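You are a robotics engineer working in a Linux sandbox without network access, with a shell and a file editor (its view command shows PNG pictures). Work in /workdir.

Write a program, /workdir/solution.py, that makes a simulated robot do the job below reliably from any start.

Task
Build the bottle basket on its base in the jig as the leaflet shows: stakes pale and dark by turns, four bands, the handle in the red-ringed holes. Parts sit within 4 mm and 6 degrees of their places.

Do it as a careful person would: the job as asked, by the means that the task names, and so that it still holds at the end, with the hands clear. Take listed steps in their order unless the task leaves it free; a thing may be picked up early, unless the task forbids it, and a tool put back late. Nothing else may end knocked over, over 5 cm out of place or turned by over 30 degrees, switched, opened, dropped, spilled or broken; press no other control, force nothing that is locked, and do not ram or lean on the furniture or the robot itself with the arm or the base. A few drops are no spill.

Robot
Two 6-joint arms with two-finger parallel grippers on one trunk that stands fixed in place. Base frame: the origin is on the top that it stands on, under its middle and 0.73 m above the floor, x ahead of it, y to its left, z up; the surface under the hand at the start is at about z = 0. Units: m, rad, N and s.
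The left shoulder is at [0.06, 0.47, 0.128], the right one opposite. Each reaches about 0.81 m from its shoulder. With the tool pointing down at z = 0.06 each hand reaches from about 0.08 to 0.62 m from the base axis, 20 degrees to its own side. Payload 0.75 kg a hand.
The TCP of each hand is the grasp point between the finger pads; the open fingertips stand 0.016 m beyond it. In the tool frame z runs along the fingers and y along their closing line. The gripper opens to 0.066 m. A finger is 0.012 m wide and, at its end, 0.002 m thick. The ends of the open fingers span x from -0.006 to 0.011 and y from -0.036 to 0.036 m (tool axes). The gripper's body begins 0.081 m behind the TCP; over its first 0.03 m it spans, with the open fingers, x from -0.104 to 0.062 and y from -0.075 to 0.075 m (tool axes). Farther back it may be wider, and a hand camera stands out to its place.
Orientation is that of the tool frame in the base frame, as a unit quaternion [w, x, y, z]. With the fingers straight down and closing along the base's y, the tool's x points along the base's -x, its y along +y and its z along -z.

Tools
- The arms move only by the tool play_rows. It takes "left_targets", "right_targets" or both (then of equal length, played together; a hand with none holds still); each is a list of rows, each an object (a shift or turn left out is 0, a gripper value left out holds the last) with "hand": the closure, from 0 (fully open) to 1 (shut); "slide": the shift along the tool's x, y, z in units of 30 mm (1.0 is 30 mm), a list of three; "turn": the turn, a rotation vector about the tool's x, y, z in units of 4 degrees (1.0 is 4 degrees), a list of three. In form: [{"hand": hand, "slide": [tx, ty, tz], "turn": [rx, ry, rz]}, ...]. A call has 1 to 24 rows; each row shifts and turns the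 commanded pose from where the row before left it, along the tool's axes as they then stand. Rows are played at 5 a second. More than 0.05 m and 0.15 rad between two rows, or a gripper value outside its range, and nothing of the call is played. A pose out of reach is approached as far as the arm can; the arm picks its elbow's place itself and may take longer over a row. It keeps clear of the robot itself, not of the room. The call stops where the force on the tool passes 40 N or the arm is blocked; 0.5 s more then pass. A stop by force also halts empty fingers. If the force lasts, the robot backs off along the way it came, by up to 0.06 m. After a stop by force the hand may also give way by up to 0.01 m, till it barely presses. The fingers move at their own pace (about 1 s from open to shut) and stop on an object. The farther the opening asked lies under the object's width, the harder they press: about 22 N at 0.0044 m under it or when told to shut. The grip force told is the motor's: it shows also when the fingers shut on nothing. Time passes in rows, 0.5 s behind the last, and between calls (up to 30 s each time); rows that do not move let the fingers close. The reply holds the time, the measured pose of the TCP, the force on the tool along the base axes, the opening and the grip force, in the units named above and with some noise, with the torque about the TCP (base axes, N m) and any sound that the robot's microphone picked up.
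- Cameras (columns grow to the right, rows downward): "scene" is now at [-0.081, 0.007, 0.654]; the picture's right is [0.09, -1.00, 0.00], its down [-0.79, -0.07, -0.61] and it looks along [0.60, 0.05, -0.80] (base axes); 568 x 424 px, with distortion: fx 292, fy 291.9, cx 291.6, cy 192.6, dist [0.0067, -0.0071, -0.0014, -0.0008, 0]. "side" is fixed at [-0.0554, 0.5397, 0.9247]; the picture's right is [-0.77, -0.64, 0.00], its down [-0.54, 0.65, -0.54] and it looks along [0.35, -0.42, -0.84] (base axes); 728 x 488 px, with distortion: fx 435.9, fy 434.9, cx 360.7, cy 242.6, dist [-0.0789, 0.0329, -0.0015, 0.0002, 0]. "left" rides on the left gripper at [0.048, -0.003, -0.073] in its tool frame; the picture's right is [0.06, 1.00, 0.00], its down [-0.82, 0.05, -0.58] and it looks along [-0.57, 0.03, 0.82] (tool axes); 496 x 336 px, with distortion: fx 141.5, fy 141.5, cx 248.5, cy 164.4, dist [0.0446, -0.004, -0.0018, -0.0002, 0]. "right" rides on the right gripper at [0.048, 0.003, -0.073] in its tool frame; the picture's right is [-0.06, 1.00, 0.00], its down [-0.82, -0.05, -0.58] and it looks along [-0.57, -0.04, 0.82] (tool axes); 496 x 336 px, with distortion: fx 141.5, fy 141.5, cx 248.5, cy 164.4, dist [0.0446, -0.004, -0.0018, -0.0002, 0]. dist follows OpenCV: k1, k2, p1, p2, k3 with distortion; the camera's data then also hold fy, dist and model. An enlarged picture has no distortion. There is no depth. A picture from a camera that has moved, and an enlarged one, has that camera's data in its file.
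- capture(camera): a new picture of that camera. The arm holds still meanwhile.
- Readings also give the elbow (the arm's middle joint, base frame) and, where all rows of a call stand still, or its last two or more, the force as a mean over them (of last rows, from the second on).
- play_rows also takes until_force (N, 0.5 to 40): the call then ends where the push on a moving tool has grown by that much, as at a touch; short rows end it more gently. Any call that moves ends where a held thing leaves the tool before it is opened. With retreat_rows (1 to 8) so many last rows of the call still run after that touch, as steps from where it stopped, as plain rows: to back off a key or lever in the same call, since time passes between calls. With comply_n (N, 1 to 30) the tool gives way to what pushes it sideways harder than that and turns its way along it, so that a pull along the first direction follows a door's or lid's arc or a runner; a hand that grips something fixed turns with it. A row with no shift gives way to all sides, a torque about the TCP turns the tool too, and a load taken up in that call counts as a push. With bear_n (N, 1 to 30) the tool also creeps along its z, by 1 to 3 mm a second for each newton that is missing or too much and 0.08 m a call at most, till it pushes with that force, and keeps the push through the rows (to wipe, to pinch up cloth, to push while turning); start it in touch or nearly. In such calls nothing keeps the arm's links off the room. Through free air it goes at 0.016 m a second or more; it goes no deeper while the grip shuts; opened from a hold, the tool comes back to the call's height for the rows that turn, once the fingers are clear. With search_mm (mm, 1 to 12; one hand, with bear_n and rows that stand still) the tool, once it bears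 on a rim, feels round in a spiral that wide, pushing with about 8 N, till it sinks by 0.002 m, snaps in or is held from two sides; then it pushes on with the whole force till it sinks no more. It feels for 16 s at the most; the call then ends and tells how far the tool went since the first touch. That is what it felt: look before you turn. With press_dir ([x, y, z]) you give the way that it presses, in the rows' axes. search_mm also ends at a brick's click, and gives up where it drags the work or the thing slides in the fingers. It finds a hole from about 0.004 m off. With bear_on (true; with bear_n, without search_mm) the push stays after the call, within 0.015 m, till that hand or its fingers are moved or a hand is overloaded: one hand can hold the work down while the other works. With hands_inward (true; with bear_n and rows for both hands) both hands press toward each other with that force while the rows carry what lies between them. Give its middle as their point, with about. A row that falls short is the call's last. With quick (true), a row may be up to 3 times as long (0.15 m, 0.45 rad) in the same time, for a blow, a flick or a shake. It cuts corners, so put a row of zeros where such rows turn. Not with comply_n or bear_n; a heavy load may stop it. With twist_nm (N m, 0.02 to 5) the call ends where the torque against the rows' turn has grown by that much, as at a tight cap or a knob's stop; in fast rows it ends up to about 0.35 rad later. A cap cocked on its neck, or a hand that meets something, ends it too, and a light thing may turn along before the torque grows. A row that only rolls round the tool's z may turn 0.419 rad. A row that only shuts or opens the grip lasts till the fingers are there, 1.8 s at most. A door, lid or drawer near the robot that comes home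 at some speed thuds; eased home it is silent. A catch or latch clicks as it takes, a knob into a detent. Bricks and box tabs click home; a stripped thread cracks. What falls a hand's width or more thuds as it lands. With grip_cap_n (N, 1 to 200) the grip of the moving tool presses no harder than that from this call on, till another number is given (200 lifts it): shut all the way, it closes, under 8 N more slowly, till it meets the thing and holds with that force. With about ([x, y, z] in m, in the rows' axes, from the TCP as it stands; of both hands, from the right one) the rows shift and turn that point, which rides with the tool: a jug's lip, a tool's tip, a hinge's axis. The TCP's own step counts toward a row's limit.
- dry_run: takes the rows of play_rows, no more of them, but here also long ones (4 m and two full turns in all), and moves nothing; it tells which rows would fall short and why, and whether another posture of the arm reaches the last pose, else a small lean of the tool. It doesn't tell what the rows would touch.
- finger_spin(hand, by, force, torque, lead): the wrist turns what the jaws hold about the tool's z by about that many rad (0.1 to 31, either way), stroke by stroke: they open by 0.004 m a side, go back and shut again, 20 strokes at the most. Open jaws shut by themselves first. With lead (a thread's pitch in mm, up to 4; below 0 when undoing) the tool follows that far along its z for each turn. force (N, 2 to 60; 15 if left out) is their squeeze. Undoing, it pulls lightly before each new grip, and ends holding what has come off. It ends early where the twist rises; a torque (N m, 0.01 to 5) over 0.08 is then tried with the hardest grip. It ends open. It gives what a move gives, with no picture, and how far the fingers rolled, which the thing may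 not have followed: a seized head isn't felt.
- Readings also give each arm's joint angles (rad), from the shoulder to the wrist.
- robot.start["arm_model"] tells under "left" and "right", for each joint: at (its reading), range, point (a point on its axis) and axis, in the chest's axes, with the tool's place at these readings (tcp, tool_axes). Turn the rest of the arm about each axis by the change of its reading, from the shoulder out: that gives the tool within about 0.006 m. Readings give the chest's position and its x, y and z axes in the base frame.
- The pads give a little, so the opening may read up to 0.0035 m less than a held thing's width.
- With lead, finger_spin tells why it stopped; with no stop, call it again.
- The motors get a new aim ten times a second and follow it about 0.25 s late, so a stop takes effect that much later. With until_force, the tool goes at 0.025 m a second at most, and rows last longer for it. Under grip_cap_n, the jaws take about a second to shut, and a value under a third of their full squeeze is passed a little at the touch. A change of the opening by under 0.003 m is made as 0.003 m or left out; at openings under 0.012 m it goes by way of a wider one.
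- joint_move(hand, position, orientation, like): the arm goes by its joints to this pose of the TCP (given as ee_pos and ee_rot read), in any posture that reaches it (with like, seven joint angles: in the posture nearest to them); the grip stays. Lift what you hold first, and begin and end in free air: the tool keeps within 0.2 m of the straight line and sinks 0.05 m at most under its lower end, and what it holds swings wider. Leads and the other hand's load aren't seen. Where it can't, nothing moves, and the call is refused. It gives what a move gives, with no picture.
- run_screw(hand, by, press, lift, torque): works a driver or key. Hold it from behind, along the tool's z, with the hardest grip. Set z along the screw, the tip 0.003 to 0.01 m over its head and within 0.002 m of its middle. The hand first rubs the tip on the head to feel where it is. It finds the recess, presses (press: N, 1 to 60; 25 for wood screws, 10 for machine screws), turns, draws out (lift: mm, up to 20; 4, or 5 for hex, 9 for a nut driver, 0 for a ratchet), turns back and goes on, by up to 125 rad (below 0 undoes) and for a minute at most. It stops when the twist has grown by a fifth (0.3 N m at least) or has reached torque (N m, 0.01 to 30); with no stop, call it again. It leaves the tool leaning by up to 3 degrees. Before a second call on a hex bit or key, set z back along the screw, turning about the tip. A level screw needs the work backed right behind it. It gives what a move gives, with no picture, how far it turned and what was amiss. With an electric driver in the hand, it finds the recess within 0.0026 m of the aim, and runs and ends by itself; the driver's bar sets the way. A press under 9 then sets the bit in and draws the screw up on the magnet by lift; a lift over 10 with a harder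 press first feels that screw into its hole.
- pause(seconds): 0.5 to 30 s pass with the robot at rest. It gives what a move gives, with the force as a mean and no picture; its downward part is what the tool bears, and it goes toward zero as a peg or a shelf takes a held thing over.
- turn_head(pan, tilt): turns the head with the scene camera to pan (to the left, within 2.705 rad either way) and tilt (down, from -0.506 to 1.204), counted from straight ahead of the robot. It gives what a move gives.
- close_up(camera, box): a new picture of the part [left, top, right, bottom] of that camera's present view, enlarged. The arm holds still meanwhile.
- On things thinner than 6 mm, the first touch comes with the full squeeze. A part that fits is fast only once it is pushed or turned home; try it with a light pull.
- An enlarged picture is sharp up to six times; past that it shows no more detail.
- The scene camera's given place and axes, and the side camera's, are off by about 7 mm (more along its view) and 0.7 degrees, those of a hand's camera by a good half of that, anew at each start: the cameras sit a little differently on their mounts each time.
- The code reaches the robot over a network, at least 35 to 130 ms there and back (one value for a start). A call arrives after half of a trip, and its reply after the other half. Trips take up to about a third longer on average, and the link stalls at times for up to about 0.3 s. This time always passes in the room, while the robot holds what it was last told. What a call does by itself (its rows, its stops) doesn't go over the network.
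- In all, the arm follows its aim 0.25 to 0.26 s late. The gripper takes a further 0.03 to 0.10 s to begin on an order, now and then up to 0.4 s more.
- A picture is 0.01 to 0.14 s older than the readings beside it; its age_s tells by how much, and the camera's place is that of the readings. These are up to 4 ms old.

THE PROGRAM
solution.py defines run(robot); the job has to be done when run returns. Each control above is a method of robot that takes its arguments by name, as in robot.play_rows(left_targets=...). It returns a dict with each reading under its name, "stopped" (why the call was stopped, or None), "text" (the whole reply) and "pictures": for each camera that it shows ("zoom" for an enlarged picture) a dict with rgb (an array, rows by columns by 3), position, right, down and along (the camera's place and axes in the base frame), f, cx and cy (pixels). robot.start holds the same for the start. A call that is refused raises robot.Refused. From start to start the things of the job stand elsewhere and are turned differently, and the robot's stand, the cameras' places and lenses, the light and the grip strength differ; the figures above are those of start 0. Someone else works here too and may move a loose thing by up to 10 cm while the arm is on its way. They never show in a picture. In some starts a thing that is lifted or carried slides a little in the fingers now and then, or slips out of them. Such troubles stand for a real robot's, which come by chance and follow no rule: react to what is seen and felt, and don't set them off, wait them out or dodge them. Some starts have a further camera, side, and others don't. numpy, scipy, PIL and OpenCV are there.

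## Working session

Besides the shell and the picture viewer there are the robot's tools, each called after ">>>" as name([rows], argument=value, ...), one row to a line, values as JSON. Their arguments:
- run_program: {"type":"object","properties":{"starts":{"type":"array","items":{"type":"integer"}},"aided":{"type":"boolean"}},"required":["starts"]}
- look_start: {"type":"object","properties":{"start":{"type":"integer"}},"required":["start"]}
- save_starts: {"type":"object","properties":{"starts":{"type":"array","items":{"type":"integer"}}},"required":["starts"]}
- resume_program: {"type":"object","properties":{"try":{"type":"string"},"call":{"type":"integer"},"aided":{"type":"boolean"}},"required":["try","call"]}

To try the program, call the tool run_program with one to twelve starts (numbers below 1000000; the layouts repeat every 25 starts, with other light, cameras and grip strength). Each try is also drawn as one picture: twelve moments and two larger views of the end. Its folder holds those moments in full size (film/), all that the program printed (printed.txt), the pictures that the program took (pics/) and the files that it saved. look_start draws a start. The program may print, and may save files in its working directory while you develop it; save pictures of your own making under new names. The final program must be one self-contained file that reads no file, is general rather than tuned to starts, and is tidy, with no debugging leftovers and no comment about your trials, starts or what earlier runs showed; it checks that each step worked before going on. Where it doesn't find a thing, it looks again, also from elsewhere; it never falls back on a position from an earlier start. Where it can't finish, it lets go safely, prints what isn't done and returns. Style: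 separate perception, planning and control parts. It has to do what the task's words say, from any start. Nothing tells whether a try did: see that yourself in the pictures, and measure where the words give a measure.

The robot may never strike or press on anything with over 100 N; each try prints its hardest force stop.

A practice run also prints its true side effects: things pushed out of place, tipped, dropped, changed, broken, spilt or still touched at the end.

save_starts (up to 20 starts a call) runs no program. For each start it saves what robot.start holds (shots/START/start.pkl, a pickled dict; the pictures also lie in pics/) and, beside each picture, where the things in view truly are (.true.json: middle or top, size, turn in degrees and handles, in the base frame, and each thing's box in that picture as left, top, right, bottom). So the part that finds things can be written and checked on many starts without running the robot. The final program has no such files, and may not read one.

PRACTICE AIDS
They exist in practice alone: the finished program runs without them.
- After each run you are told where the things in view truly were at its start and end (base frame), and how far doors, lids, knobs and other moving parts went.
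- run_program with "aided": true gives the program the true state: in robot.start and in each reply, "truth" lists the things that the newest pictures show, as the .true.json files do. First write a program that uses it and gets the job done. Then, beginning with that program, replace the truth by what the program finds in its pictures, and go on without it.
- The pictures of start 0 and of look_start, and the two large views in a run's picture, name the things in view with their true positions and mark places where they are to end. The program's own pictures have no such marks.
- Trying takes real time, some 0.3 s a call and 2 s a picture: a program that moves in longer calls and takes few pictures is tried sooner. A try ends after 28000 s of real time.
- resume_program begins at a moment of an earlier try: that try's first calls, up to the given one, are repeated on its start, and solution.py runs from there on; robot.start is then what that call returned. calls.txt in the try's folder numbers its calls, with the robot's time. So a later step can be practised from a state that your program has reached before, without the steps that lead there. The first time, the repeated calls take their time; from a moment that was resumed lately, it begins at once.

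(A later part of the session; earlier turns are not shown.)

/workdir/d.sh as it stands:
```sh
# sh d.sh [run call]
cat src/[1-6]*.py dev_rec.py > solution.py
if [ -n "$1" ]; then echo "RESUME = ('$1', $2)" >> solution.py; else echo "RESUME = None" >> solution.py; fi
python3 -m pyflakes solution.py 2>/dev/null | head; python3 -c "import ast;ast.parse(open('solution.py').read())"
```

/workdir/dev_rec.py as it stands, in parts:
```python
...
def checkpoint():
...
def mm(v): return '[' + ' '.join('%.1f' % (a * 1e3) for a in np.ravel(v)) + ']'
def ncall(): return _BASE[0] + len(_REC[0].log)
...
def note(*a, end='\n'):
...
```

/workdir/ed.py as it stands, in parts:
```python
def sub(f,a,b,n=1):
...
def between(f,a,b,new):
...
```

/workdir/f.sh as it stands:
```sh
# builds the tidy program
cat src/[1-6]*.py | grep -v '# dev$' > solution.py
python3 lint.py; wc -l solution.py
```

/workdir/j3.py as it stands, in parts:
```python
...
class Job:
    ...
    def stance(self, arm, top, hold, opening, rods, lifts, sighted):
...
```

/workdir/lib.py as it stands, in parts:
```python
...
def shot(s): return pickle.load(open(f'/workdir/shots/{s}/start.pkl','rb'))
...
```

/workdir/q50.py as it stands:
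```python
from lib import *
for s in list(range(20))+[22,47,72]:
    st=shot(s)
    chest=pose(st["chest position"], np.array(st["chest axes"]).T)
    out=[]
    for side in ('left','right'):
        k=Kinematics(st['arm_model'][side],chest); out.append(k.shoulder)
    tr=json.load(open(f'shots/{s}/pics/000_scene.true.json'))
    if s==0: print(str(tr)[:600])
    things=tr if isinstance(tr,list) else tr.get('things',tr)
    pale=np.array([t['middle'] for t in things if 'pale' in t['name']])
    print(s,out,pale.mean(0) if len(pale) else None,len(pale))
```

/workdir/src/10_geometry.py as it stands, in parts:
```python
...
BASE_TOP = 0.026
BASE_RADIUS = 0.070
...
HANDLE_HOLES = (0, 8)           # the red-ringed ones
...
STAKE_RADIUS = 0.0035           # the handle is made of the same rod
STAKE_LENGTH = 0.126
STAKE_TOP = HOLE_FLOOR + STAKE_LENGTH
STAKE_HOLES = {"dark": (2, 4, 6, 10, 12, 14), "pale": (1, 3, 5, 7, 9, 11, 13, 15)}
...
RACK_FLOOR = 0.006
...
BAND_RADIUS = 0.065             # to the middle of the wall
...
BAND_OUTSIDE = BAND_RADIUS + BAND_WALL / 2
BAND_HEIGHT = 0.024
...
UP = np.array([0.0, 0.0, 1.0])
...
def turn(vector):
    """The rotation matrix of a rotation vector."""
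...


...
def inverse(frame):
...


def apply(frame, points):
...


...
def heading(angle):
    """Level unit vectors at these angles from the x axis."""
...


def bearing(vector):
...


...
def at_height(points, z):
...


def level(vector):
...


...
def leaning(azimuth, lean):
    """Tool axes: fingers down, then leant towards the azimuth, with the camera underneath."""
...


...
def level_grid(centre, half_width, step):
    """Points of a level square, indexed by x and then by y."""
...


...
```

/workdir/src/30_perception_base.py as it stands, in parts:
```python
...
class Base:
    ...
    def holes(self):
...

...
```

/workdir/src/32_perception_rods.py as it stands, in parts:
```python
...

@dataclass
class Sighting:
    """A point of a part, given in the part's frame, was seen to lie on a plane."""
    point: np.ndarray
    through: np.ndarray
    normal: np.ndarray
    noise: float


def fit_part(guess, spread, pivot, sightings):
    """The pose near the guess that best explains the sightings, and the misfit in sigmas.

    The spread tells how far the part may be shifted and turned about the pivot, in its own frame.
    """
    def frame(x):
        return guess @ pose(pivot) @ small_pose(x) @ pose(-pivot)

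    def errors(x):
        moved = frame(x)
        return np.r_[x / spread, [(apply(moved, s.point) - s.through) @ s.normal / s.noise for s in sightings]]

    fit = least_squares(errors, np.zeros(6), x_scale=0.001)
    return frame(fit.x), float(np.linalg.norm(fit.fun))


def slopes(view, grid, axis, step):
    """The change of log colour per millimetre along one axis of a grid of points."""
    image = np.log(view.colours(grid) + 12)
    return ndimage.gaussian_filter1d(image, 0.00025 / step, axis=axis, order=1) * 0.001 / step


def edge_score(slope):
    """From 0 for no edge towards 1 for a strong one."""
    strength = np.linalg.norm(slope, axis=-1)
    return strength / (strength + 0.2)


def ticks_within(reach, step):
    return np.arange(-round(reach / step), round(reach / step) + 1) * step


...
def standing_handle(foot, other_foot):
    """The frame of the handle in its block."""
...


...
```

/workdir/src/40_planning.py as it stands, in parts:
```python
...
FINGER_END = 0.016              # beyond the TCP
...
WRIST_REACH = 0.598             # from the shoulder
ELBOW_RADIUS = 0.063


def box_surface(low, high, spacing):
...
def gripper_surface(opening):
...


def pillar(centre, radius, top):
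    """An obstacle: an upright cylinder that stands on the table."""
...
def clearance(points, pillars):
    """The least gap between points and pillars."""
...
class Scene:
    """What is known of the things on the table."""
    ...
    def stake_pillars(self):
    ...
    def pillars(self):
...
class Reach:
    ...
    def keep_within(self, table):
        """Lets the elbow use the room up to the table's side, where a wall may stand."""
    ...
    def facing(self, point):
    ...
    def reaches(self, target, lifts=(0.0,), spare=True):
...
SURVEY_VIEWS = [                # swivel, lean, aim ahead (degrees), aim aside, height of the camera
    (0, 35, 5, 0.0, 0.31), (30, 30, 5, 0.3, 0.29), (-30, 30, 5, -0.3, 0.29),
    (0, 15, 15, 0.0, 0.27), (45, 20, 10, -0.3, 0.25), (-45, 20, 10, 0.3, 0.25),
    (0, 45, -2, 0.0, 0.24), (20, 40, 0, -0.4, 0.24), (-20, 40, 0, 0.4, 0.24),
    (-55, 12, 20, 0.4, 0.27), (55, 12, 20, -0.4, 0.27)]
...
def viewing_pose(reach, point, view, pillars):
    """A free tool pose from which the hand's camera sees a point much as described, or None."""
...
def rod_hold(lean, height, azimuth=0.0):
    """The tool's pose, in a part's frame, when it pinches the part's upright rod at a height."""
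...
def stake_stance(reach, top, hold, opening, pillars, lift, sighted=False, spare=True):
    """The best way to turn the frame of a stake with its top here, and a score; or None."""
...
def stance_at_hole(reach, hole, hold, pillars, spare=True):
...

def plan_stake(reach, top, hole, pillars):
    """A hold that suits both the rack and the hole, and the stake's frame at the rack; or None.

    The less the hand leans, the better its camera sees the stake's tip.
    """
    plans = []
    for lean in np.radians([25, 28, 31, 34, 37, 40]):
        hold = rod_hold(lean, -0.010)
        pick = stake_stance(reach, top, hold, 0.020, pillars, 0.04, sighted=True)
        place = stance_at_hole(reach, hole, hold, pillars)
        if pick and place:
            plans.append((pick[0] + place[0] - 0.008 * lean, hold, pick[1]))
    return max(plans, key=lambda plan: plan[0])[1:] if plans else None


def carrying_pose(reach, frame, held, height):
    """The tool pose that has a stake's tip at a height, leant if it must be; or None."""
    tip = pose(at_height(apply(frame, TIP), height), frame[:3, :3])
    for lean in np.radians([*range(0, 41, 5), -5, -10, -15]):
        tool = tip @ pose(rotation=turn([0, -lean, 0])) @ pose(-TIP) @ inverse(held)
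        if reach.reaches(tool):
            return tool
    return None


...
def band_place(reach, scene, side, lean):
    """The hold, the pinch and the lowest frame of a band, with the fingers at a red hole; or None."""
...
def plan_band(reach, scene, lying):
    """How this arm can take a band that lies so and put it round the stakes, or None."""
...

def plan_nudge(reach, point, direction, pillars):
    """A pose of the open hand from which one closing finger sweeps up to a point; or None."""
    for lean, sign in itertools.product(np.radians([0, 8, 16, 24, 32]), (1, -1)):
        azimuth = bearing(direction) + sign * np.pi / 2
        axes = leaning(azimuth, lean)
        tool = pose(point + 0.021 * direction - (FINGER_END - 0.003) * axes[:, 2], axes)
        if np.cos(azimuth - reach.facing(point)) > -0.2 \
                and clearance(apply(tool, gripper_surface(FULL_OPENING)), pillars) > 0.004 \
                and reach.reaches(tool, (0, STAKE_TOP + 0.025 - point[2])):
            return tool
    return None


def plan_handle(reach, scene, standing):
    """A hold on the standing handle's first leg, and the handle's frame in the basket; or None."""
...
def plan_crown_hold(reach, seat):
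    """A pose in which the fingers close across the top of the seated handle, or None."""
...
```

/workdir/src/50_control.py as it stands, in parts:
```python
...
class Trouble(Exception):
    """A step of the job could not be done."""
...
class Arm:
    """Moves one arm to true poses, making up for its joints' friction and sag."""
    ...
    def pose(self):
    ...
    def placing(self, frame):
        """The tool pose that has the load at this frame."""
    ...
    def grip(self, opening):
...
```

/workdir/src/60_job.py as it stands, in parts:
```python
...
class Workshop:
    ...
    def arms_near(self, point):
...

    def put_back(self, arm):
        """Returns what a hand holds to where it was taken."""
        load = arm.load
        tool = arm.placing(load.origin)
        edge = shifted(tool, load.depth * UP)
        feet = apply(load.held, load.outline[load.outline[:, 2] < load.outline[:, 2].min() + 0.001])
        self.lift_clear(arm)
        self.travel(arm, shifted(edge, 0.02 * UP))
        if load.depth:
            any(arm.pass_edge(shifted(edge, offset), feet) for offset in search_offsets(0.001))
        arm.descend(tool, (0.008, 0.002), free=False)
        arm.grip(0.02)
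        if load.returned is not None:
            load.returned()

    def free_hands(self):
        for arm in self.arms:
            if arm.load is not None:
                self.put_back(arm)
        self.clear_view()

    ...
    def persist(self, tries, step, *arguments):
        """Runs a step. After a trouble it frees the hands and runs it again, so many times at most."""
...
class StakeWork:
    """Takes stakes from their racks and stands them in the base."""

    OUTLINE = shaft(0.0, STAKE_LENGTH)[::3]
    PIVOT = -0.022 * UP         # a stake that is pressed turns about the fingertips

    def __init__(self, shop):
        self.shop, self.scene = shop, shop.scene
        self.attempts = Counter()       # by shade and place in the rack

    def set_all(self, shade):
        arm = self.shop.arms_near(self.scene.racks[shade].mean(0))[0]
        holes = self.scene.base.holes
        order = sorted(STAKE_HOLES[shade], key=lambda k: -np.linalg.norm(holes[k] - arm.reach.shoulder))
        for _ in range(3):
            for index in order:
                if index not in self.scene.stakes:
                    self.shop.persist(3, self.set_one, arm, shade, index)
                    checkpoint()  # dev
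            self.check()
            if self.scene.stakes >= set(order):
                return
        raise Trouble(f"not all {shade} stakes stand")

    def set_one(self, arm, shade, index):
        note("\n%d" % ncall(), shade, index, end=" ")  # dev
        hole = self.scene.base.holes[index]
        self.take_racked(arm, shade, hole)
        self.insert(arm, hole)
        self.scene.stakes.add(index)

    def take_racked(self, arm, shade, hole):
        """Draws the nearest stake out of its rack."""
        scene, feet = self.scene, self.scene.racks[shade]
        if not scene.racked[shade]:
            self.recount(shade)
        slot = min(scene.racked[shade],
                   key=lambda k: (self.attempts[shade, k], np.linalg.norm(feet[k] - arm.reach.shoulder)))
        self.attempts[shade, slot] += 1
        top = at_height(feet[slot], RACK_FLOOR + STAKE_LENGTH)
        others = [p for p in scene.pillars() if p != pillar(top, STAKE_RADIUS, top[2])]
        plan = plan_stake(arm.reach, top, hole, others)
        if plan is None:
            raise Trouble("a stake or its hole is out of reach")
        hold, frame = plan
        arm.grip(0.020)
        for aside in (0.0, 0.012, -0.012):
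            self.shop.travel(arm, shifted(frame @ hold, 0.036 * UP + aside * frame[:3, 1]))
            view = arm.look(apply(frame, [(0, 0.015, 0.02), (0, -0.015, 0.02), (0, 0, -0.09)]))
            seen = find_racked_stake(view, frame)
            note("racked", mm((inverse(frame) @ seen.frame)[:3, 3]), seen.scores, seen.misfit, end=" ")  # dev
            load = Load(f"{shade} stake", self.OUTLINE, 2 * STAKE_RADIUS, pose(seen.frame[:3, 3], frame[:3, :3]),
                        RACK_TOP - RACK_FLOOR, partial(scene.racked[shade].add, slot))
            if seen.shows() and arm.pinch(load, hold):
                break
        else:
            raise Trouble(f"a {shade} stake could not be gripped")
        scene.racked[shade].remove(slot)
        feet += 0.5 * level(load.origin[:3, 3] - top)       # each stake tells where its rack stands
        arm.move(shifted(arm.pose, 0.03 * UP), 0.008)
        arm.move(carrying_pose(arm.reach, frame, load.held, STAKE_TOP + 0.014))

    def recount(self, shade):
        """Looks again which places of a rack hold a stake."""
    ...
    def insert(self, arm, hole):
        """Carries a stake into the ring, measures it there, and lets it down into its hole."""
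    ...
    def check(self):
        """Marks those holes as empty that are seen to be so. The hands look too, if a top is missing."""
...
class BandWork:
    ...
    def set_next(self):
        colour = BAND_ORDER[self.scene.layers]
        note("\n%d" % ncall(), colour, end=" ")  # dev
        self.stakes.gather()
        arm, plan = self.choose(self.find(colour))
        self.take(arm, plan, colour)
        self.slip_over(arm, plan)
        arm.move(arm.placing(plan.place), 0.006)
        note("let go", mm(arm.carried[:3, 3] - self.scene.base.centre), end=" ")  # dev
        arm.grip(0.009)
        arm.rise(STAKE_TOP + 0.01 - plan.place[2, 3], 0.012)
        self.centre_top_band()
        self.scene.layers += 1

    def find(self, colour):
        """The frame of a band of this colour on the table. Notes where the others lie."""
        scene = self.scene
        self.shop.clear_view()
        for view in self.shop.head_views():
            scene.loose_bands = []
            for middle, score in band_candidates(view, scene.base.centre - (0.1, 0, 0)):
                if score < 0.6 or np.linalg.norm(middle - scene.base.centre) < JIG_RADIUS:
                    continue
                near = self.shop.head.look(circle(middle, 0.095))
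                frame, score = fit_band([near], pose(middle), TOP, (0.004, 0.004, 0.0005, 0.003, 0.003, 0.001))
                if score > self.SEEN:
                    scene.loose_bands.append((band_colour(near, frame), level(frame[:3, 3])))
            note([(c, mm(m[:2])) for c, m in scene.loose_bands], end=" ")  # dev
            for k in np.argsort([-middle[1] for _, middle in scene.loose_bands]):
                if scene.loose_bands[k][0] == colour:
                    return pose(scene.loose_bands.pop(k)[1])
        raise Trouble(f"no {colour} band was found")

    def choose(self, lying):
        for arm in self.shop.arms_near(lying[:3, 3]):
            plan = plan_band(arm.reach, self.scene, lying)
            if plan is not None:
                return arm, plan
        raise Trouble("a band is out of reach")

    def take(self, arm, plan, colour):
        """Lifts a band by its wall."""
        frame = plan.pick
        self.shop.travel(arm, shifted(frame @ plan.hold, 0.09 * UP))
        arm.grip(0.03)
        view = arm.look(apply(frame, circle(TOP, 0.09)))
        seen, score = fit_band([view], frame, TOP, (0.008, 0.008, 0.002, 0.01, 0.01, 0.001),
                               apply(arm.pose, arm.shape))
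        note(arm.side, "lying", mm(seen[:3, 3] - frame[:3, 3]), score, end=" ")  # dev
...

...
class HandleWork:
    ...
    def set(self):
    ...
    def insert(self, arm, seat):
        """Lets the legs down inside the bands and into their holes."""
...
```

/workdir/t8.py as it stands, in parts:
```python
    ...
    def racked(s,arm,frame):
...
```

```bash
cd /workdir && sed -i "s/t\['middle'\]/t['centre']/; /if s==0: print/d" q50.py && python3 q50.py
```

```text
0 [array([0.0601, 0.47  , 0.128 ]), array([ 0.0601, -0.47  ,  0.128 ])] [0.42   0.2597 0.069 ] 8
1 [array([0.0601, 0.4698, 0.128 ]), array([ 0.0601, -0.4702,  0.128 ])] [0.42   0.1598 0.069 ] 8
2 [array([0.0598, 0.4699, 0.128 ]), array([ 0.0602, -0.4701,  0.128 ])] [0.42   0.1598 0.069 ] 8
3 [array([0.06  , 0.47  , 0.1281]), array([ 0.06  , -0.47  ,  0.1281])] [0.42   0.2597 0.069 ] 8
4 [array([0.06  , 0.4698, 0.128 ]), array([ 0.06  , -0.4702,  0.128 ])] [0.42   0.2597 0.069 ] 8
5 [array([0.06  , 0.4701, 0.1279]), array([ 0.06  , -0.4699,  0.1279])] [0.42   0.2597 0.069 ] 8
6 [array([0.0598, 0.47  , 0.1282]), array([ 0.0602, -0.47  ,  0.1282])] [0.42   0.2097 0.069 ] 8
7 [array([0.0598, 0.47  , 0.128 ]), array([ 0.0598, -0.47  ,  0.128 ])] [0.42   0.2597 0.069 ] 8
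8 [array([0.0601, 0.4699, 0.128 ]), array([ 0.0601, -0.4701,  0.128 ])] [0.42   0.2597 0.069 ] 8
9 [array([0.0601, 0.4701, 0.128 ]), array([ 0.0601, -0.4699,  0.128 ])] [0.42   0.2597 0.069 ] 8
10 [array([0.06 , 0.47 , 0.128]), array([ 0.06 , -0.47 ,  0.128])] [0.42   0.2597 0.069 ] 8
11 [array([0.0598, 0.4701, 0.128 ]), array([ 0.0602, -0.4699,  0.128 ])] [0.42   0.2597 0.069 ] 8
12 [array([0.06  , 0.4699, 0.1279]), array([ 0.06  , -0.4701,  0.1279])] [0.42   0.2597 0.069 ] 8
13 [array([0.0598, 0.4699, 0.128 ]), array([ 0.0602, -0.4701,  0.128 ])] [0.42   0.2597 0.069 ] 8
14 [array([0.0602, 0.47  , 0.128 ]), array([ 0.0602, -0.47  ,  0.128 ])] [0.42   0.2597 0.069 ] 8
15 [array([0.0599, 0.47  , 0.128 ]), array([ 0.0603, -0.47  ,  0.128 ])] [0.42   0.2597 0.069 ] 8
16 [array([0.06 , 0.47 , 0.128]), array([ 0.06 , -0.47 ,  0.128])] [0.37   0.1598 0.069 ] 8
17 [array([0.0599, 0.47  , 0.1281]), array([ 0.0603, -0.47  ,  0.1281])] [0.42   0.2597 0.069 ] 8
18 [array([0.0597, 0.4698, 0.1278]), array([ 0.0601, -0.4702,  0.1278])] [0.42   0.2097 0.069 ] 8
19 [array([0.06  , 0.4701, 0.1281]), array([ 0.06  , -0.4699,  0.1281])] [0.42   0.2097 0.069 ] 8
22 [array([0.0601, 0.4699, 0.1281]), array([ 0.0601, -0.4701,  0.1281])] [0.42   0.1098 0.069 ] 8
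47 [array([0.06 , 0.47 , 0.128]), array([ 0.06 , -0.47 ,  0.128])] [0.42   0.1098 0.069 ] 8
72 [array([0.0596, 0.4699, 0.1279]), array([ 0.06  , -0.4701,  0.1279])] [0.42   0.1098 0.069 ] 8
```

```bash
cd /workdir && for d in runs/03[68]_*; do echo -n "$d "; grep -m1 "^Base" $d/notes.txt | cut -c1-200; grep -m1 -E "^handle" $d/notes.txt; grep -m1 -o -E "black \[\(.*\)\]" $d/notes.txt | cut -c1-200; done 2>/dev/null | head -60
```

```text
runs/036_start41 Base(centre=array([ 0.312, -0.045,  0.026]), angle=1.5707963267948966) (array([-0.1 , -0.67,  0.  ]), array([0.73, 0.59, 0.  ]))
handle [42.0 -347.0 -26.0] 1.29
runs/036_start43 Base(centre=array([0.343, 0.005, 0.026]), angle=1.5707963267948966) (array([-0.1 , -0.62,  0.  ]), array([0.76, 0.64, 0.  ]))
handle [42.0 -348.0 -26.0] 1.29
runs/036_start44 Base(centre=array([0.371, 0.012, 0.026]), angle=1.5707963267948966) (array([-0.05, -0.61,  0.  ]), array([0.79, 0.64, 0.  ]))
handle [42.0 -348.0 -26.0] 1.29
runs/036_start50 Base(centre=array([0.356, 0.073, 0.026]), angle=1.5707963267948966) (array([-0.08, -0.54,  0.  ]), array([0.76, 0.7 , 0.  ]))
handle [41.0 -348.0 -26.0] 1.29
runs/036_start51 Base(centre=array([ 0.349, -0.049,  0.026]), angle=1.5707963267948966) (array([-0.1 , -0.67,  0.  ]), array([0.77, 0.58, 0.  ]))
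handle [41.0 -347.0 -26.0] 1.29
runs/036_start52 Base(centre=array([ 0.354, -0.042,  0.026]), angle=1.5707963267948966) (array([-0.09, -0.66,  0.  ]), array([0.77, 0.59, 0.  ]))
handle [41.0 -347.0 -26.0] 1.29
runs/036_start53 Base(centre=array([0.36 , 0.078, 0.026]), angle=1.5707963267948966) (array([-0.06, -0.54,  0.  ]), array([0.77, 0.71, 0.  ]))
handle [41.0 -348.0 -26.0] 1.30
runs/036_start54 Base(centre=array([0.361, 0.068, 0.026]), angle=1.5707963267948966) (array([-0.06, -0.55,  0.  ]), array([0.78, 0.7 , 0.  ]))
handle [41.0 -348.0 -26.0] 1.29
runs/036_start55 Base(centre=array([0.349, 0.061, 0.026]), angle=1.5707963267948966) (array([-0.1 , -0.56,  0.  ]), array([0.76, 0.69, 0.  ]))
handle [41.0 -348.0 -26.0] 1.29
runs/036_start56 Base(centre=array([0.348, 0.006, 0.026]), angle=1.5707963267948966) (array([-0.1 , -0.62,  0.  ]), array([0.77, 0.64, 0.  ]))
handle [42.0 -348.0 -26.0] 1.29
runs/036_start57 Base(centre=array([0.345, 0.058, 0.026]), angle=1.5707963267948966) (array([-0.08, -0.56,  0.  ]), array([0.76, 0.69, 0.  ]))
handle [42.0 -349.0 -26.0] 1.29
runs/036_start58 Base(centre=array([0.365, 0.05 , 0.026]), angle=1.5707963267948966) (array([-0.06, -0.57,  0.  ]), array([0.78, 0.68, 0.  ]))
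handle [42.0 -349.0 -26.0] 1.29
runs/038_start51 Base(centre=array([ 0.35 , -0.049,  0.026]), angle=1.5707963267948966) (array([-0.09, -0.67,  0.  ]), array([0.77, 0.59, 0.  ]))
handle [41.0 -347.0 -26.0] 1.29
runs/038_start59 Base(centre=array([0.358, 0.038, 0.026]), angle=1.5707963267948966) (array([-0.08, -0.58,  0.  ]), array([0.77, 0.67, 0.  ]))
handle [41.0 -348.0 -26.0] 1.29
runs/038_start60 Base(centre=array([0.356, 0.064, 0.026]), angle=1.5707963267948966) (array([-0.09, -0.56,  0.  ]), array([0.77, 0.7 , 0.  ]))
handle [42.0 -348.0 -26.0] 1.29
runs/038_start61 Base(centre=array([0.352, 0.057, 0.026]), angle=1.5707963267948966) (array([-0.09, -0.57,  0.  ]), array([0.77, 0.69, 0.  ]))
handle [41.0 -348.0 -26.0] 1.30
runs/038_start62 Base(centre=array([0.36 , 0.05 , 0.026]), angle=1.5707963267948966) (array([-0.08, -0.57,  0.  ]), array([0.78, 0.68, 0.  ]))
handle [41.0 -348.0 -26.0] 1.30
runs/038_start63 Base(centre=array([0.359, 0.053, 0.026]), angle=1.5707963267948966) (array([-0.07, -0.57,  0.  ]), array([0.77, 0.68, 0.  ]))
handle [42.0 -348.0 -26.0] 1.29
runs/038_start64 Base(centre=array([0.352, 0.056, 0.026]), angle=1.5707963267948966) (array([-0.07, -0.57,  0.  ]), array([0.77, 0.69, 0.  ]))
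handle [41.0 -348.0 -26.0] 1.29
runs/038_start65 Base(centre=array([0.358, 0.062, 0.026]), angle=1.5707963267948966) (array([-0.07, -0.56,  0.  ]), array([0.77, 0.69, 0.  ]))
handle [41.0 -348.0 -26.0] 1.29
runs/038_start66 Base(centre=array([ 0.313, -0.041,  0.026]), angle=1.5707963267948966) (array([-0.11, -0.66,  0.  ]), array([0.73, 0.59, 0.  ]))
handle [42.0 -347.0 -26.0] 1.30
runs/038_start67 Base(centre=array([0.346, 0.054, 0.026]), angle=1.5707963267948966) (array([-0.08, -0.57,  0.  ]), array([0.76, 0.69, 0.  ]))
handle [42.0 -349.0 -26.0] 1.29
runs/038_start68 Base(centre=array([0.362, 0.016, 0.026]), angle=1.5707963267948966) (array([-0.06, -0.6 ,  0.  ]), array([0.77, 0.65, 0.  ]))
handle [41.0 -346.0 -26.0] 1.29
runs/038_start69 Base(centre=array([0.354, 0.016, 0.026]), angle=1.5707963267948966) (array([-0.07, -0.61,  0.  ]), array([0.77, 0.65, 0.  ]))
handle [41.0 -347.0 -26.0] 1.29
```

```bash
cd /workdir && cat > q51.py <<'E'
import re,glob,numpy as np
seen={}
for f in sorted(glob.glob('runs/03*/notes.txt')):
    t=open(f).read(); s=int(f.split('start')[1].split('/')[0])%25
    m=re.search(r'Base\(centre=array\(\[([^\]]*)\]',t); b=re.search(r"black.*?(\[\('.*?\)\])",t,re.S)
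    if not(m and b) or s in seen: continue
    c=np.array([float(x) for x in m.group(1).split(',')])[:2]
    bands=eval(b.group(1)); seen[s]=1
    print(s,c,[(n,tuple(np.round(np.array([float(v) for v in p.strip('[]').split()])/1e3-c,2).tolist())) for n,p in sorted(bands,key=lambda b:(b[0],b[1].split()[1]))])
E
python3 q51.py
```

```text
0 [0.359 0.055] [('black', (-0.19, -0.16)), ('red', (-0.08, 0.2)), ('striped', (-0.16, -0.37)), ('striped', (-0.08, 0.41))]
1 [ 0.36  -0.032] [('black', (-0.09, -0.2)), ('red', (-0.15, 0.16)), ('striped', (-0.11, -0.43)), ('striped', (-0.12, 0.42))]
3 [0.361 0.073] [('black', (-0.21, -0.1)), ('red', (-0.1, 0.21)), ('striped', (-0.14, -0.33)), ('striped', (-0.11, 0.4))]
6 [0.364 0.004] [('black', (-0.21, -0.15)), ('red', (-0.24, 0.09)), ('striped', (-0.16, -0.34)), ('striped', (-0.1, 0.39))]
11 [0.352 0.055] [('black', (-0.2, -0.14)), ('red', (-0.22, 0.12)), ('striped', (-0.16, -0.35)), ('striped', (-0.02, 0.44))]
12 [0.351 0.07 ] [('black', (-0.21, -0.12)), ('red', (-0.23, 0.14)), ('striped', (-0.11, -0.35)), ('striped', (-0.0, 0.39))]
13 [0.357 0.05 ] [('black', (-0.2, -0.08)), ('red', (-0.17, 0.14)), ('striped', (-0.26, -0.31)), ('striped', (0.0, 0.45))]
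15 [0.352 0.062] [('black', (-0.2, -0.16)), ('red', (-0.2, 0.09)), ('striped', (-0.16, -0.36)), ('striped', (-0.07, 0.39))]
5 [0.352 0.06 ] [('black', (-0.12, -0.18)), ('red', (-0.21, 0.13)), ('striped', (-0.17, -0.37)), ('striped', (-0.08, 0.45))]
17 [0.363 0.064] [('black', (-0.18, -0.18)), ('red', (-0.17, 0.13)), ('striped', (-0.19, -0.36)), ('striped', (-0.0, 0.36))]
4 [0.365 0.058] [('black', (-0.15, -0.2)), ('red', (-0.24, 0.11)), ('striped', (-0.08, -0.45)), ('striped', (-0.02, 0.42))]
16 [ 0.312 -0.045] [('black', (-0.22, -0.13)), ('red', (-0.19, 0.17)), ('striped', (-0.08, -0.32)), ('striped', (-0.06, 0.4))]
18 [0.343 0.005] [('black', (-0.2, -0.14)), ('red', (-0.19, 0.15)), ('striped', (-0.1, -0.34)), ('striped', (-0.11, 0.35))]
19 [0.371 0.012] [('black', (-0.24, -0.17)), ('red', (-0.19, 0.18)), ('striped', (-0.07, -0.39)), ('striped', (-0.0, 0.41))]
2 [ 0.354 -0.042] [('black', (-0.13, -0.21)), ('red', (-0.13, 0.2)), ('striped', (-0.07, -0.43)), ('striped', (-0.1, 0.4))]
7 [0.345 0.058] [('black', (-0.18, -0.16)), ('red', (-0.11, 0.19)), ('striped', (-0.12, -0.39)), ('striped', (-0.03, 0.49))]
8 [0.365 0.05 ] [('black', (-0.12, -0.17)), ('red', (-0.12, 0.18)), ('striped', (-0.2, -0.37)), ('striped', (-0.01, 0.37))]
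9 [0.358 0.038] [('black', (-0.16, -0.19)), ('red', (-0.1, 0.22)), ('striped', (-0.07, -0.37)), ('striped', (-0.06, 0.43))]
10 [0.356 0.064] [('black', (-0.14, -0.17)), ('red', (-0.09, 0.18)), ('striped', (-0.14, -0.38)), ('striped', (-0.11, 0.38))]
14 [0.352 0.056] [('black', (-0.18, -0.12)), ('red', (-0.17, 0.2)), ('striped', (-0.18, -0.37)), ('striped', (-0.01, 0.45))]
```

```bash
cd /workdir && cat > q52.py <<'E'
from lib import *
st=shot(22)
class L: readings=st
arms=[Arm(L,s) for s in ('left','right')]
def make(c):
    sc=Scene([a.reach.shoulder for a in arms]); c=np.array([*c,BASE_TOP])
    sc.base=Base(c,np.pi/2); g=level(c)
    sc.racks['pale']=np.array([g+(0.045+0.04*i,0.251-0.034*j,0) for j in range(4) for i in range(2)])
    sc.racks['dark']=np.array([g+(0.045+0.04*i,-0.151-0.034*j,0) for j in range(3) for i in range(2)])
    sc.racked={k:set(range(len(v))) for k,v in sc.racks.items()}
    sc.block=np.array([g+(0.042,-0.348+d,0) for d in (0.058,-0.058)]); sc.handle=standing_handle(*sc.block)
    for a in arms:
        a.reach.elbow_room=0.035; a.reach.keep_within((g+(-0.44,-0.62,0),g+(0.42,0.63,0)))
    return sc,g
if __name__=='__main__':
  for c in [(0.355,0.06),(0.355,-0.04),(0.355,-0.09),(0.355,-0.14),(0.305,-0.09),(0.305,-0.14),(0.355,0.11),(0.405,0.06),(0.255,-0.04)]:
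    sc,g=make(c); print('BASE',c)
    print(' views',[sum(viewing_pose(a.reach,sc.base.centre,v,[pillar(g,BASE_RADIUS,STAKE_TOP),*sc.pillars()]) is not None for v in SURVEY_VIEWS) for a in arms])
    for shade in STAKE_HOLES:
        feet=sc.racks[shade]; near=sorted(arms,key=lambda a:np.linalg.norm(a.reach.shoulder-feet.mean(0)))
        out=[]
        for k in sorted(STAKE_HOLES[shade],key=lambda k:-np.linalg.norm(sc.base.holes[k]-near[0].reach.shoulder)):
            for a in near:
                slot=min(sc.racked[shade],key=lambda j:np.linalg.norm(feet[j]-a.reach.shoulder))
                top=at_height(feet[slot],RACK_FLOOR+STAKE_LENGTH)
                p=plan_stake(a.reach,top,sc.base.holes[k],[q for q in sc.pillars() if q!=pillar(top,STAKE_RADIUS,top[2])])
                if p:
                    hold=p[0]; mid=pose(sc.base.centre,stance_at_hole(a.reach,sc.base.holes[k],hold,sc.pillars())[1][:3,:3])
                    ok=all(carrying_pose(a.reach,mid,inverse(hold),z) is not None for z in (STAKE_TOP+0.019,0.05,0.075)) and carrying_pose(a.reach,p[1],inverse(hold),STAKE_TOP+0.014) is not None
                    out.append('%d%s%.0f%s'%(k,a.side[0],np.degrees(np.arcsin(hold[0,2])),'' if ok else '!')); sc.racked[shade].remove(slot); break
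            else: out.append('%dXXX'%k)
            sc.stakes.add(k)
        print(' ',shade,*out)
    for layer,(col,d) in enumerate([('black',(-0.19,-0.166)),('striped',(0.015,0.38)),('striped',(-0.1,-0.4)),('red',(-0.17,0.16))]):
        sc.layers=layer; out=[]
        for a in arms:
            p=plan_band(a.reach,sc,pose(g+(*d,0)))
            can=any(band_place(a.reach,sc,s,l) for s in (1,-1) for l in np.radians([6,12,18,24,30]))
            out.append('%s:%s'%(a.side,'lean%.0f'%np.degrees(np.arcsin(p.hold[0,2])) if p else ('nopick' if can else 'noplace')))
        print(' ',col,*out)
    sc.layers=4
    near,far=sorted(sc.block,key=lambda f:np.linalg.norm(f-arms[1].reach.shoulder))
    hp=[plan_handle(arms[1].reach,sc,s) for s in (standing_handle(near,far),standing_handle(far,near))]
    seat=[p for p in hp if p]
    print('  handle',[p is not None for p in hp],'crown',[plan_crown_hold(a.reach,seat[0][1]) is not None for a in arms] if seat else None,
          'nudge',''.join(str(sum(plan_nudge(a.reach,at_height(g+0.06*heading(t),STAKE_TOP-0.012),-heading(t),sc.stake_pillars()) is not None for a in arms)) for t in np.arange(16)*np.pi/8))
E
time python3 q52.py
```

```text
BASE (0.355, 0.06)
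 views [11, 11]
  dark 14r34 12r28 2r25 10r25 4r25 6r25
  pale 9l25 11l25 7l25 13l25 5l25 15l25 3l25 1l25
  black left:lean6 right:lean18
  striped left:lean6 right:nopick
  striped left:nopick right:lean18
  red left:lean6 right:nopick
  handle [True, True] crown [True, True] nudge 2111112222112222
BASE (0.355, -0.04)
 views [11, 11]
  dark 14r25 12r25 2r25 10r25 4r25 6r25
  pale 9l31 11l31 7l28 13l25 5l25 15l25 3l28 1l25
  black left:nopick right:lean6
  striped left:lean6 right:nopick
  striped left:nopick right:lean6
  red left:lean6 right:lean12
  handle [True, True] crown [True, True] nudge 2211212222221111
BASE (0.355, -0.09)
 views [10, 11]
  dark 14r25 12r25 2r25 10r25 4r25 6r25
  pale 9r25 11l40 7l40 13l28 5l25 15l25 3l25 1l25
  black left:nopick right:lean6
  striped left:lean30 right:nopick
  striped left:nopick right:lean6
  red left:lean30 right:lean6
  handle [True, True] crown [False, True] nudge 1222111222211111
BASE (0.355, -0.14)
 views [9, 11]
  dark 14r25 12r25 2r25 10r25 4r25 6r25
  pale 9r25 11r25 7r25 13l40 5l40 15l28 3l31 1l25
  black left:noplace right:lean6
  striped left:noplace right:nopick
  striped left:noplace right:lean6
  red left:noplace right:lean6
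  handle [True, True] crown [False, True] nudge 1111111111111111
BASE (0.305, -0.09)
 views [10, 11]
  dark 14r25 12r25 2r25 10r25 4r25 6r25
  pale 9l37 11l37 7l37 13l25 5l25 15l25 3l31 1l25
  black left:nopick right:lean6
  striped left:lean18 right:nopick
  striped left:nopick right:lean6
  red left:lean18 right:lean6
  handle [True, True] crown [True, True] nudge 2222212222211111
BASE (0.305, -0.14)
 views [10, 11]
  dark 14r25 12r25 2r25 10r25 4r25 6r25
  pale 9r25 7r25 11r25 5l34 13l34 3l31 15l25 1l25
  black left:noplace right:lean6
  striped left:noplace right:nopick
  striped left:noplace right:lean6
  red left:noplace right:lean6
  handle [True, True] crown [False, True] nudge 1221111121111111
BASE (0.355, 0.11)
 views [11, 10]
  dark 14l25 12r40 2r37 10r28 4r25 6r25
  pale 9l25 11l31 7l25 13l25 5l25 15l25 3l31 1l25
  black left:lean6 right:noplace
  striped left:lean6 right:noplace
  striped left:nopick right:noplace
  red left:lean6 right:noplace
  handle [True, False] crown [True, False] nudge 1111111221111222
BASE (0.405, 0.06)
 views [11, 11]
  dark 14l40 12r34 2r31 10r25 4r25 6r25
  pale 9l25 11l31 7l25 13l25 5l25 15l25 3l25 1l25
  black left:lean12 right:lean24
  striped left:lean6 right:nopick
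  striped left:nopick right:lean24
  red left:lean6 right:nopick
  handle [True, False] crown [True, False] nudge 1111112222112112
BASE (0.255, -0.04)
 views [10, 10]
  dark 14r25 12r25 2r25 10r25 4r25 6r25
  pale 9l25 7l25 11l25 5l25 13l25 3l25 15l25 1l25
  black left:nopick right:lean6
  striped left:lean6 right:nopick
  striped left:nopick right:lean30
  red left:lean6 right:lean6
  handle [True, True] crown [True, True] nudge 2222222222221112
real	3m45.019s
user	3m22.507s
sys	0m22.659s
```

```bash
cd /workdir && cat > q53.py <<'E'
from q52 import *
for c in [(0.355,0.06),(0.355,-0.04),(0.355,-0.08),(0.355,-0.09),(0.355,-0.1)]:
    sc,g=make(c); sc.stakes=set(range(16))-{0,8}; print('BASE',c)
    for layer in (0,1,2):
        sc.layers=layer
        for a in arms:
            inward=-np.sign(a.reach.shoulder[1]); out=[]
            for side in (inward,-inward):
                for l in (6,12,18,24,30,36):
                    p=band_place(a.reach,sc,side,np.radians(l))
                    out.append('%d:%s'%(l,'%.0f'%(1e3*(p[2][2,3]-BASE_TOP-layer*BAND_HEIGHT)) if p else '-'))
                out.append('|')
            print('  layer',layer,a.side,*out)
E
time python3 q53.py; cat ed.py
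```

```text
BASE (0.355, 0.06)
  layer 0 left 6:66 12:68 18:74 24:76 30:82 36:84 | 6:- 12:- 18:- 24:80 30:82 36:84 |
  layer 0 right 6:- 12:- 18:74 24:76 30:82 36:84 | 6:- 12:- 18:- 24:- 30:- 36:- |
  layer 1 left 6:42 12:44 18:50 24:52 30:58 36:60 | 6:- 12:- 18:- 24:56 30:58 36:60 |
  layer 1 right 6:- 12:- 18:50 24:52 30:58 36:60 | 6:- 12:- 18:- 24:- 30:- 36:- |
  layer 2 left 6:18 12:20 18:26 24:28 30:34 36:36 | 6:- 12:- 18:- 24:32 30:34 36:36 |
  layer 2 right 6:- 12:- 18:26 24:28 30:34 36:36 | 6:- 12:- 18:- 24:- 30:- 36:- |
BASE (0.355, -0.04)
  layer 0 left 6:72 12:68 18:74 24:76 30:82 36:84 | 6:- 12:- 18:- 24:- 30:- 36:- |
  layer 0 right 6:66 12:68 18:74 24:76 30:82 36:84 | 6:- 12:- 18:- 24:- 30:84 36:84 |
  layer 1 left 6:48 12:44 18:50 24:52 30:58 36:60 | 6:- 12:- 18:- 24:- 30:- 36:- |
  layer 1 right 6:42 12:44 18:50 24:52 30:58 36:60 | 6:- 12:- 18:- 24:- 30:60 36:60 |
  layer 2 left 6:24 12:20 18:26 24:28 30:34 36:36 | 6:- 12:- 18:- 24:- 30:- 36:- |
  layer 2 right 6:18 12:20 18:26 24:28 30:34 36:36 | 6:- 12:- 18:- 24:- 30:36 36:36 |
BASE (0.355, -0.08)
  layer 0 left 6:- 12:- 18:- 24:76 30:82 36:84 | 6:- 12:- 18:- 24:- 30:- 36:- |
  layer 0 right 6:66 12:68 18:74 24:76 30:82 36:84 | 6:- 12:74 18:74 24:76 30:82 36:84 |
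  layer 1 left 6:- 12:- 18:- 24:52 30:58 36:60 | 6:- 12:- 18:- 24:- 30:- 36:- |
  layer 1 right 6:42 12:44 18:50 24:52 30:58 36:60 | 6:- 12:50 18:50 24:52 30:58 36:60 |
  layer 2 left 6:- 12:- 18:- 24:28 30:34 36:36 | 6:- 12:- 18:- 24:- 30:- 36:- |
  layer 2 right 6:18 12:20 18:26 24:28 30:34 36:36 | 6:- 12:26 18:26 24:28 30:34 36:36 |
BASE (0.355, -0.09)
  layer 0 left 6:- 12:- 18:- 24:- 30:82 36:84 | 6:- 12:- 18:- 24:- 30:- 36:- |
  layer 0 right 6:66 12:68 18:74 24:76 30:82 36:84 | 6:72 12:68 18:74 24:76 30:82 36:84 |
  layer 1 left 6:- 12:- 18:- 24:- 30:58 36:60 | 6:- 12:- 18:- 24:- 30:- 36:- |
  layer 1 right 6:42 12:44 18:50 24:52 30:58 36:60 | 6:48 12:44 18:50 24:52 30:58 36:60 |
  layer 2 left 6:- 12:- 18:- 24:- 30:34 36:36 | 6:- 12:- 18:- 24:- 30:- 36:- |
  layer 2 right 6:18 12:20 18:26 24:28 30:34 36:36 | 6:24 12:20 18:26 24:28 30:34 36:36 |
BASE (0.355, -0.1)
  layer 0 left 6:- 12:- 18:- 24:- 30:82 36:84 | 6:- 12:- 18:- 24:- 30:- 36:- |
  layer 0 right 6:66 12:68 18:74 24:76 30:82 36:84 | 6:66 12:68 18:74 24:76 30:82 36:84 |
  layer 1 left 6:- 12:- 18:- 24:- 30:58 36:60 | 6:- 12:- 18:- 24:- 30:- 36:- |
  layer 1 right 6:42 12:44 18:50 24:52 30:58 36:60 | 6:42 12:44 18:50 24:52 30:58 36:60 |
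  layer 2 left 6:- 12:- 18:- 24:- 30:34 36:36 | 6:- 12:- 18:- 24:- 30:- 36:- |
  layer 2 right 6:18 12:20 18:26 24:28 30:34 36:36 | 6:18 12:20 18:26 24:28 30:34 36:36 |
def sub(f,a,b,n=1):
    f=f if '/' in f or f.endswith('.py') else __import__('glob').glob('/workdir/src/%s*'%f)[0]
    s=open(f).read(); assert s.count(a)>=1,(f,a); open(f,'w').write(s.replace(a,b) if n==0 else s.replace(a,b,n))
def between(f,a,b,new):
    f=f if '/' in f or f.endswith('.py') else __import__('glob').glob('/workdir/src/%s*'%f)[0]
    s=open(f).read(); i=s.index(a); j=s.index(b,i+1) if b else len(s); open(f,'w').write(s[:i]+new+s[j:])
real	1m8.540s
user	0m57.541s
sys	0m10.608s
```

```bash
cd /workdir && cat > e7.py <<'E'
from ed import *
between('40','def plan_stake(','def carrying_pose(','''@dataclass
class StakePlan:
    lean: float                 # the less the hand leans, the better its camera sees the stake's tip
    hold: np.ndarray            # the tool's pose in the stake's frame
    pick: np.ndarray            # the stake's frame in the rack


def plan_stake(reach, top, hole, pillars):
    """How this arm can take the stake with its top here and stand it in a hole, or None."""
    others, plans = [p for p in pillars if p != pillar(top, STAKE_RADIUS, top[2])], []
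    for lean in np.radians([25, 28, 31, 34, 37, 40]):
        hold = rod_hold(lean, -0.010)
        pick = stake_stance(reach, top, hold, 0.020, others, 0.04, sighted=True)
        place = pick and stance_at_hole(reach, hole, hold, others)
        if place:
            plans.append((pick[0] + place[0] - 0.008 * lean, StakePlan(lean, hold, pick[1])))
    return max(plans, key=lambda plan: plan[0])[1] if plans else None


''')
between('40','@dataclass\nclass BandPlan','def plan_nudge(','''@dataclass
class BandPlan:
    hold: np.ndarray            # the tool's pose in the band's frame
    pinch: np.ndarray           # the pinched point of the wall
    pick: np.ndarray            # the band's frame where it is taken
    place: np.ndarray           # and where it is let go


def band_holds(reach):
    """The tool's poses in a band's frame, each with the pinched point, the handiest first."""
    inward = -np.sign(reach.shoulder[1])
    for side, lean in itertools.product((inward, -inward), np.radians([6, 12, 18, 24, 30, 36])):
        pinch, axes = np.array([0, -side * BAND_RADIUS, 0.019]), leaning(0, lean)
        yield pose(pinch - (FINGER_END - 0.006) * axes[:, 2], axes), pinch


def band_round_stakes(reach, scene, hold):
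    """A band's frame as low round the stakes as the fingers can go at a red hole, or None."""
    fingers, stakes = apply(hold, gripper_surface(0.009)), scene.stake_pillars()
    heights = np.arange(BASE_TOP + scene.layers * BAND_HEIGHT + 0.002, STAKE_TOP - 0.015, 0.002)
    for z, hole, shift in itertools.product(heights, HANDLE_HOLES, (0.0, 0.04, 0.08, 0.12)):
        yaw = bearing(scene.base.holes[hole] - scene.base.centre) - np.sign(hold[1, 3]) * (np.pi / 2 + shift)
        frame = pose(at_height(scene.base.centre, z), turn(yaw * UP))
        if np.cos(yaw - reach.facing(scene.base.centre)) > 0 and clearance(apply(frame, fingers), stakes) > 0.001 \\
                and reach.reaches(frame @ hold, (STAKE_TOP + 0.03 - z, 0)):
            return frame
    return None


def band_on_table(reach, middle, hold, pillars):
    """The best way to turn the frame of a band that lies here, for the hand to get at it; or None."""
    stances = []
    for swivel in np.radians(np.arange(-110, 111, 10)):
        frame = pose(middle, turn((reach.facing(middle) + swivel) * UP))
        tool = frame @ hold
        gap = clearance(apply(tool, gripper_surface(0.03)), pillars)
        room = np.linalg.norm(level(tool[:3, 3] - reach.shoulder))
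        stances.append((3 * min(gap, 0.025) + min(room, 0.3) - 0.02 * abs(swivel), gap, frame))
    for _, gap, frame in sorted(stances, key=lambda stance: -stance[0]):
        if gap > 0.001 and reach.reaches(frame @ hold, (0, 0.06, STAKE_TOP + 0.025)):
            return frame
    return None


def plan_band(reach, scene, middle, spot=None):
    """How this arm can take the band that lies here round the stakes, or to a spot on the table; or None."""
    pillars = scene.pillars()
    for hold, pinch in band_holds(reach):
        pick = band_on_table(reach, middle, hold, pillars)
        if pick is not None:
            place = band_round_stakes(reach, scene, hold) if spot is None else band_on_table(reach, spot, hold, pillars)
            if place is not None:
                return BandPlan(hold, pinch, pick, place)
    return None


def plan_relay(first, second, scene, middle):
    """Plans for one arm to take a band to a free spot, and for the other to go on from there; or None."""
    pillars, (low, high) = scene.pillars(), scene.table
    spots = [spot for spot in level_grid(level(scene.base.centre), 0.3, 0.02).reshape(-1, 3)
             if min(clearance(spot[None], pillars), *(spot - low)[:2], *(high - spot)[:2]) > BAND_OUTSIDE + 0.012]
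    spots.sort(key=lambda spot: max(np.linalg.norm(spot - reach.shoulder) for reach in (first, second)))
    for spot in spots[:12]:
        there = plan_band(first, scene, middle, spot)
        onward = there and plan_band(second, scene, spot)
        if onward:
            return there, onward
    return None


''')
sub('60','''    PIVOT = -0.022 * UP         # a stake that is pressed turns about the fingertips
''','''    PIVOT = -0.022 * UP         # a stake that is pressed turns about the fingertips
    EASY_LEAN = np.radians(35)  # past this, the other arm is used if it needs less
''')
between('60','    def set_all(self, shade):','        arm.grip(0.020)\n','''    def set_all(self, shade):
        shoulder = self.shop.arms_near(self.scene.racks[shade].mean(0))[0].reach.shoulder
        order = sorted(STAKE_HOLES[shade], key=lambda k: -np.linalg.norm(self.scene.base.holes[k] - shoulder))
        for _ in range(3):
            for index in order:
                if index not in self.scene.stakes:
                    self.shop.persist(3, self.set_one, shade, index)
                    checkpoint()  # dev
            self.check()
            if self.scene.stakes >= set(order):
                return
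        raise Trouble(f"not all {shade} stakes stand")

    def set_one(self, shade, index):
        note("\\n%d" % ncall(), shade, index, end=" ")  # dev
        hole = self.scene.base.holes[index]
        arm, slot, plan = self.choose(shade, hole)
        note(arm.side, int(round(np.degrees(plan.lean))), end=" ")  # dev
        self.take(arm, shade, slot, plan)
        self.insert(arm, hole)
        self.scene.stakes.add(index)

    def choose(self, shade, hole):
        """An arm for a hole, the place in the rack that is nearest to that arm, and the plan."""
        scene, feet, choices = self.scene, self.scene.racks[shade], []
        if not scene.racked[shade]:
            self.recount(shade)
        for arm in self.shop.arms_near(feet.mean(0)):
            slot = min(scene.racked[shade],
                       key=lambda k: (self.attempts[shade, k], np.linalg.norm(feet[k] - arm.reach.shoulder)))
            plan = plan_stake(arm.reach, at_height(feet[slot], RACK_FLOOR + STAKE_LENGTH), hole, scene.pillars())
            if plan is not None:
                choices.append((arm, slot, plan))
        if not choices:
            raise Trouble("a stake or its hole is out of reach")
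        return min(choices, key=lambda choice: max(choice[2].lean, self.EASY_LEAN))

    def take(self, arm, shade, slot, plan):
        """Draws a stake out of its rack."""
        scene, hold, frame = self.scene, plan.hold, plan.pick
        self.attempts[shade, slot] += 1
''')
sub('60','''        feet += 0.5 * level(load.origin[:3, 3] - top)       # each stake tells where its rack stands''',
'''        scene.racks[shade] += 0.5 * level(load.origin[:3, 3] - frame[:3, 3])    # each stake tells where it stands''')
sub('60','arm, plan = self.choose(self.find(colour))','arm, plan = self.choose(self.find(colour), colour)')
sub('60','"""The frame of a band of this colour on the table. Notes where the others lie."""','"""The middle of a band of this colour on the table. Notes where the others lie."""')
sub('60','return pose(scene.loose_bands.pop(k)[1])','return scene.loose_bands.pop(k)[1]')
between('60','    def choose(self, lying):','    def take(self, arm, plan, colour)','''    def choose(self, middle, colour):
        """An arm and its plan. If neither reaches both band and basket, one moves the band for the other."""
        arms = self.shop.arms_near(middle)
        for arm in arms:
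            plan = plan_band(arm.reach, self.scene, middle)
            if plan is not None and not (FORCE_RELAY and arm.side == "left"):  # dev
                note("lean", int(round(np.degrees(np.arcsin(plan.hold[0, 2])))), end=" ")  # dev
            else:  # dev
                continue  # dev
            if plan is not None:
                return arm, plan
        plans = plan_relay(*(arm.reach for arm in arms), self.scene, middle)
        if plans is None:
            raise Trouble("a band is out of reach")
        note("RELAY", mm(plans[0].place[:2, 3]), end=" ")  # dev
        self.take(arms[0], plans[0], colour)
        self.shop.put_down(arms[0], plans[0].place)
        return arms[1], plans[1]

''')
sub('60','''    def put_back(self, arm):
        """Returns what a hand holds to where it was taken."""
        load = arm.load
        tool = arm.placing(load.origin)
''','''    def put_down(self, arm, frame):
        """Sets what a hand holds on the table or back into its holder."""
        load = arm.load
        tool = arm.placing(frame)
''')
sub('60','self.put_back(arm)','self.put_down(arm, arm.load.origin)')
E
python3 e7.py && grep -n "FORCE_RELAY" -r src dev_rec.py; echo "FORCE_RELAY = False" >> dev_rec.py; sh f.sh; cat > q54.py <<'E'
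from q52 import *
import time
for c in [(0.355,-0.09),(0.355,-0.14),(0.305,-0.14),(0.355,0.06)]:
    sc,g=make(c); sc.stakes=set(range(16))-{0,8}; sc.racked={k:set() for k in sc.racks}; sc.layers=1; sc.table=(g+(-0.44,-0.62,0),g+(0.42,0.63,0))
    for red in [(-0.17,0.16),(-0.22,0.1),(-0.1,0.2)]:
        sc.loose_bands=[('red',g+(*red,0)),('striped',g+(-0.1,-0.4,0))]
        t=time.time(); p=plan_band(arms[0].reach,sc,g+(0.015,0.38,0)); t1=time.time()
        r=plan_relay(arms[0].reach,arms[1].reach,sc,g+(0.015,0.38,0))
        print(c,red,'direct',p and round(np.degrees(np.arcsin(p.hold[0,2]))),'relay',r and (r[0].place[:2,3],[round(np.degrees(np.arcsin(q.hold[0,2]))) for q in r]),'%.1f %.1f'%(t1-t,time.time()-t1))
E
python3 q54.py
```

```text
src/60_job.py:419:            if plan is not None and not (FORCE_RELAY and arm.side == "left"):  # dev
unused: ['run']
undefined: []
2163 solution.py
(0.355, -0.09) (-0.17, 0.16) direct 30 relay (array([ 0.115, -0.07 ]), [6, 6]) 1.7 0.6
(0.355, -0.09) (-0.22, 0.1) direct 30 relay (array([ 0.055, -0.13 ]), [12, 6]) 1.8 0.9
(0.355, -0.09) (-0.1, 0.2) direct 30 relay (array([ 0.135, -0.01 ]), [6, 6]) 1.6 0.5
(0.355, -0.14) (-0.17, 0.16) direct None relay (array([ 0.095, -0.1  ]), [6, 6]) 3.5 0.6
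(0.355, -0.14) (-0.22, 0.1) direct None relay (array([0.255, 0.06 ]), [6, 6]) 3.5 0.6
(0.355, -0.14) (-0.1, 0.2) direct None relay (array([ 0.135, -0.04 ]), [6, 6]) 3.6 0.6
(0.305, -0.14) (-0.17, 0.16) direct None relay (array([ 0.065, -0.12 ]), [6, 6]) 3.7 0.6
(0.305, -0.14) (-0.22, 0.1) direct None relay (array([0.205, 0.06 ]), [6, 6]) 3.5 0.5
(0.305, -0.14) (-0.1, 0.2) direct None relay (array([ 0.105, -0.08 ]), [6, 6]) 3.4 0.5
(0.355, 0.06) (-0.17, 0.16) direct 6 relay (array([0.135, 0.   ]), [6, 18]) 0.2 1.3
(0.355, 0.06) (-0.22, 0.1) direct 6 relay (array([0.135, 0.   ]), [6, 18]) 0.2 1.3
(0.355, 0.06) (-0.1, 0.2) direct 6 relay (array([0.135, 0.   ]), [6, 18]) 0.2 1.3
```

```bash
cd /workdir && cat > e8.py <<'E'
from ed import *
sub('40','''    pillars, (low, high) = scene.pillars(), scene.table
''','''    pillars, (low, high) = scene.pillars(), scene.table
    low = np.maximum(low, (POST_FRONT, -np.inf, 0.0))
''')
sub('40','''ELBOW_RADIUS = 0.063
''','''ELBOW_RADIUS = 0.063
POST_FRONT = 0.03               # of the head's post: an arm can cross over only ahead of it
''')
E
python3 e8.py && sh d.sh
```

```text
(no output)
```

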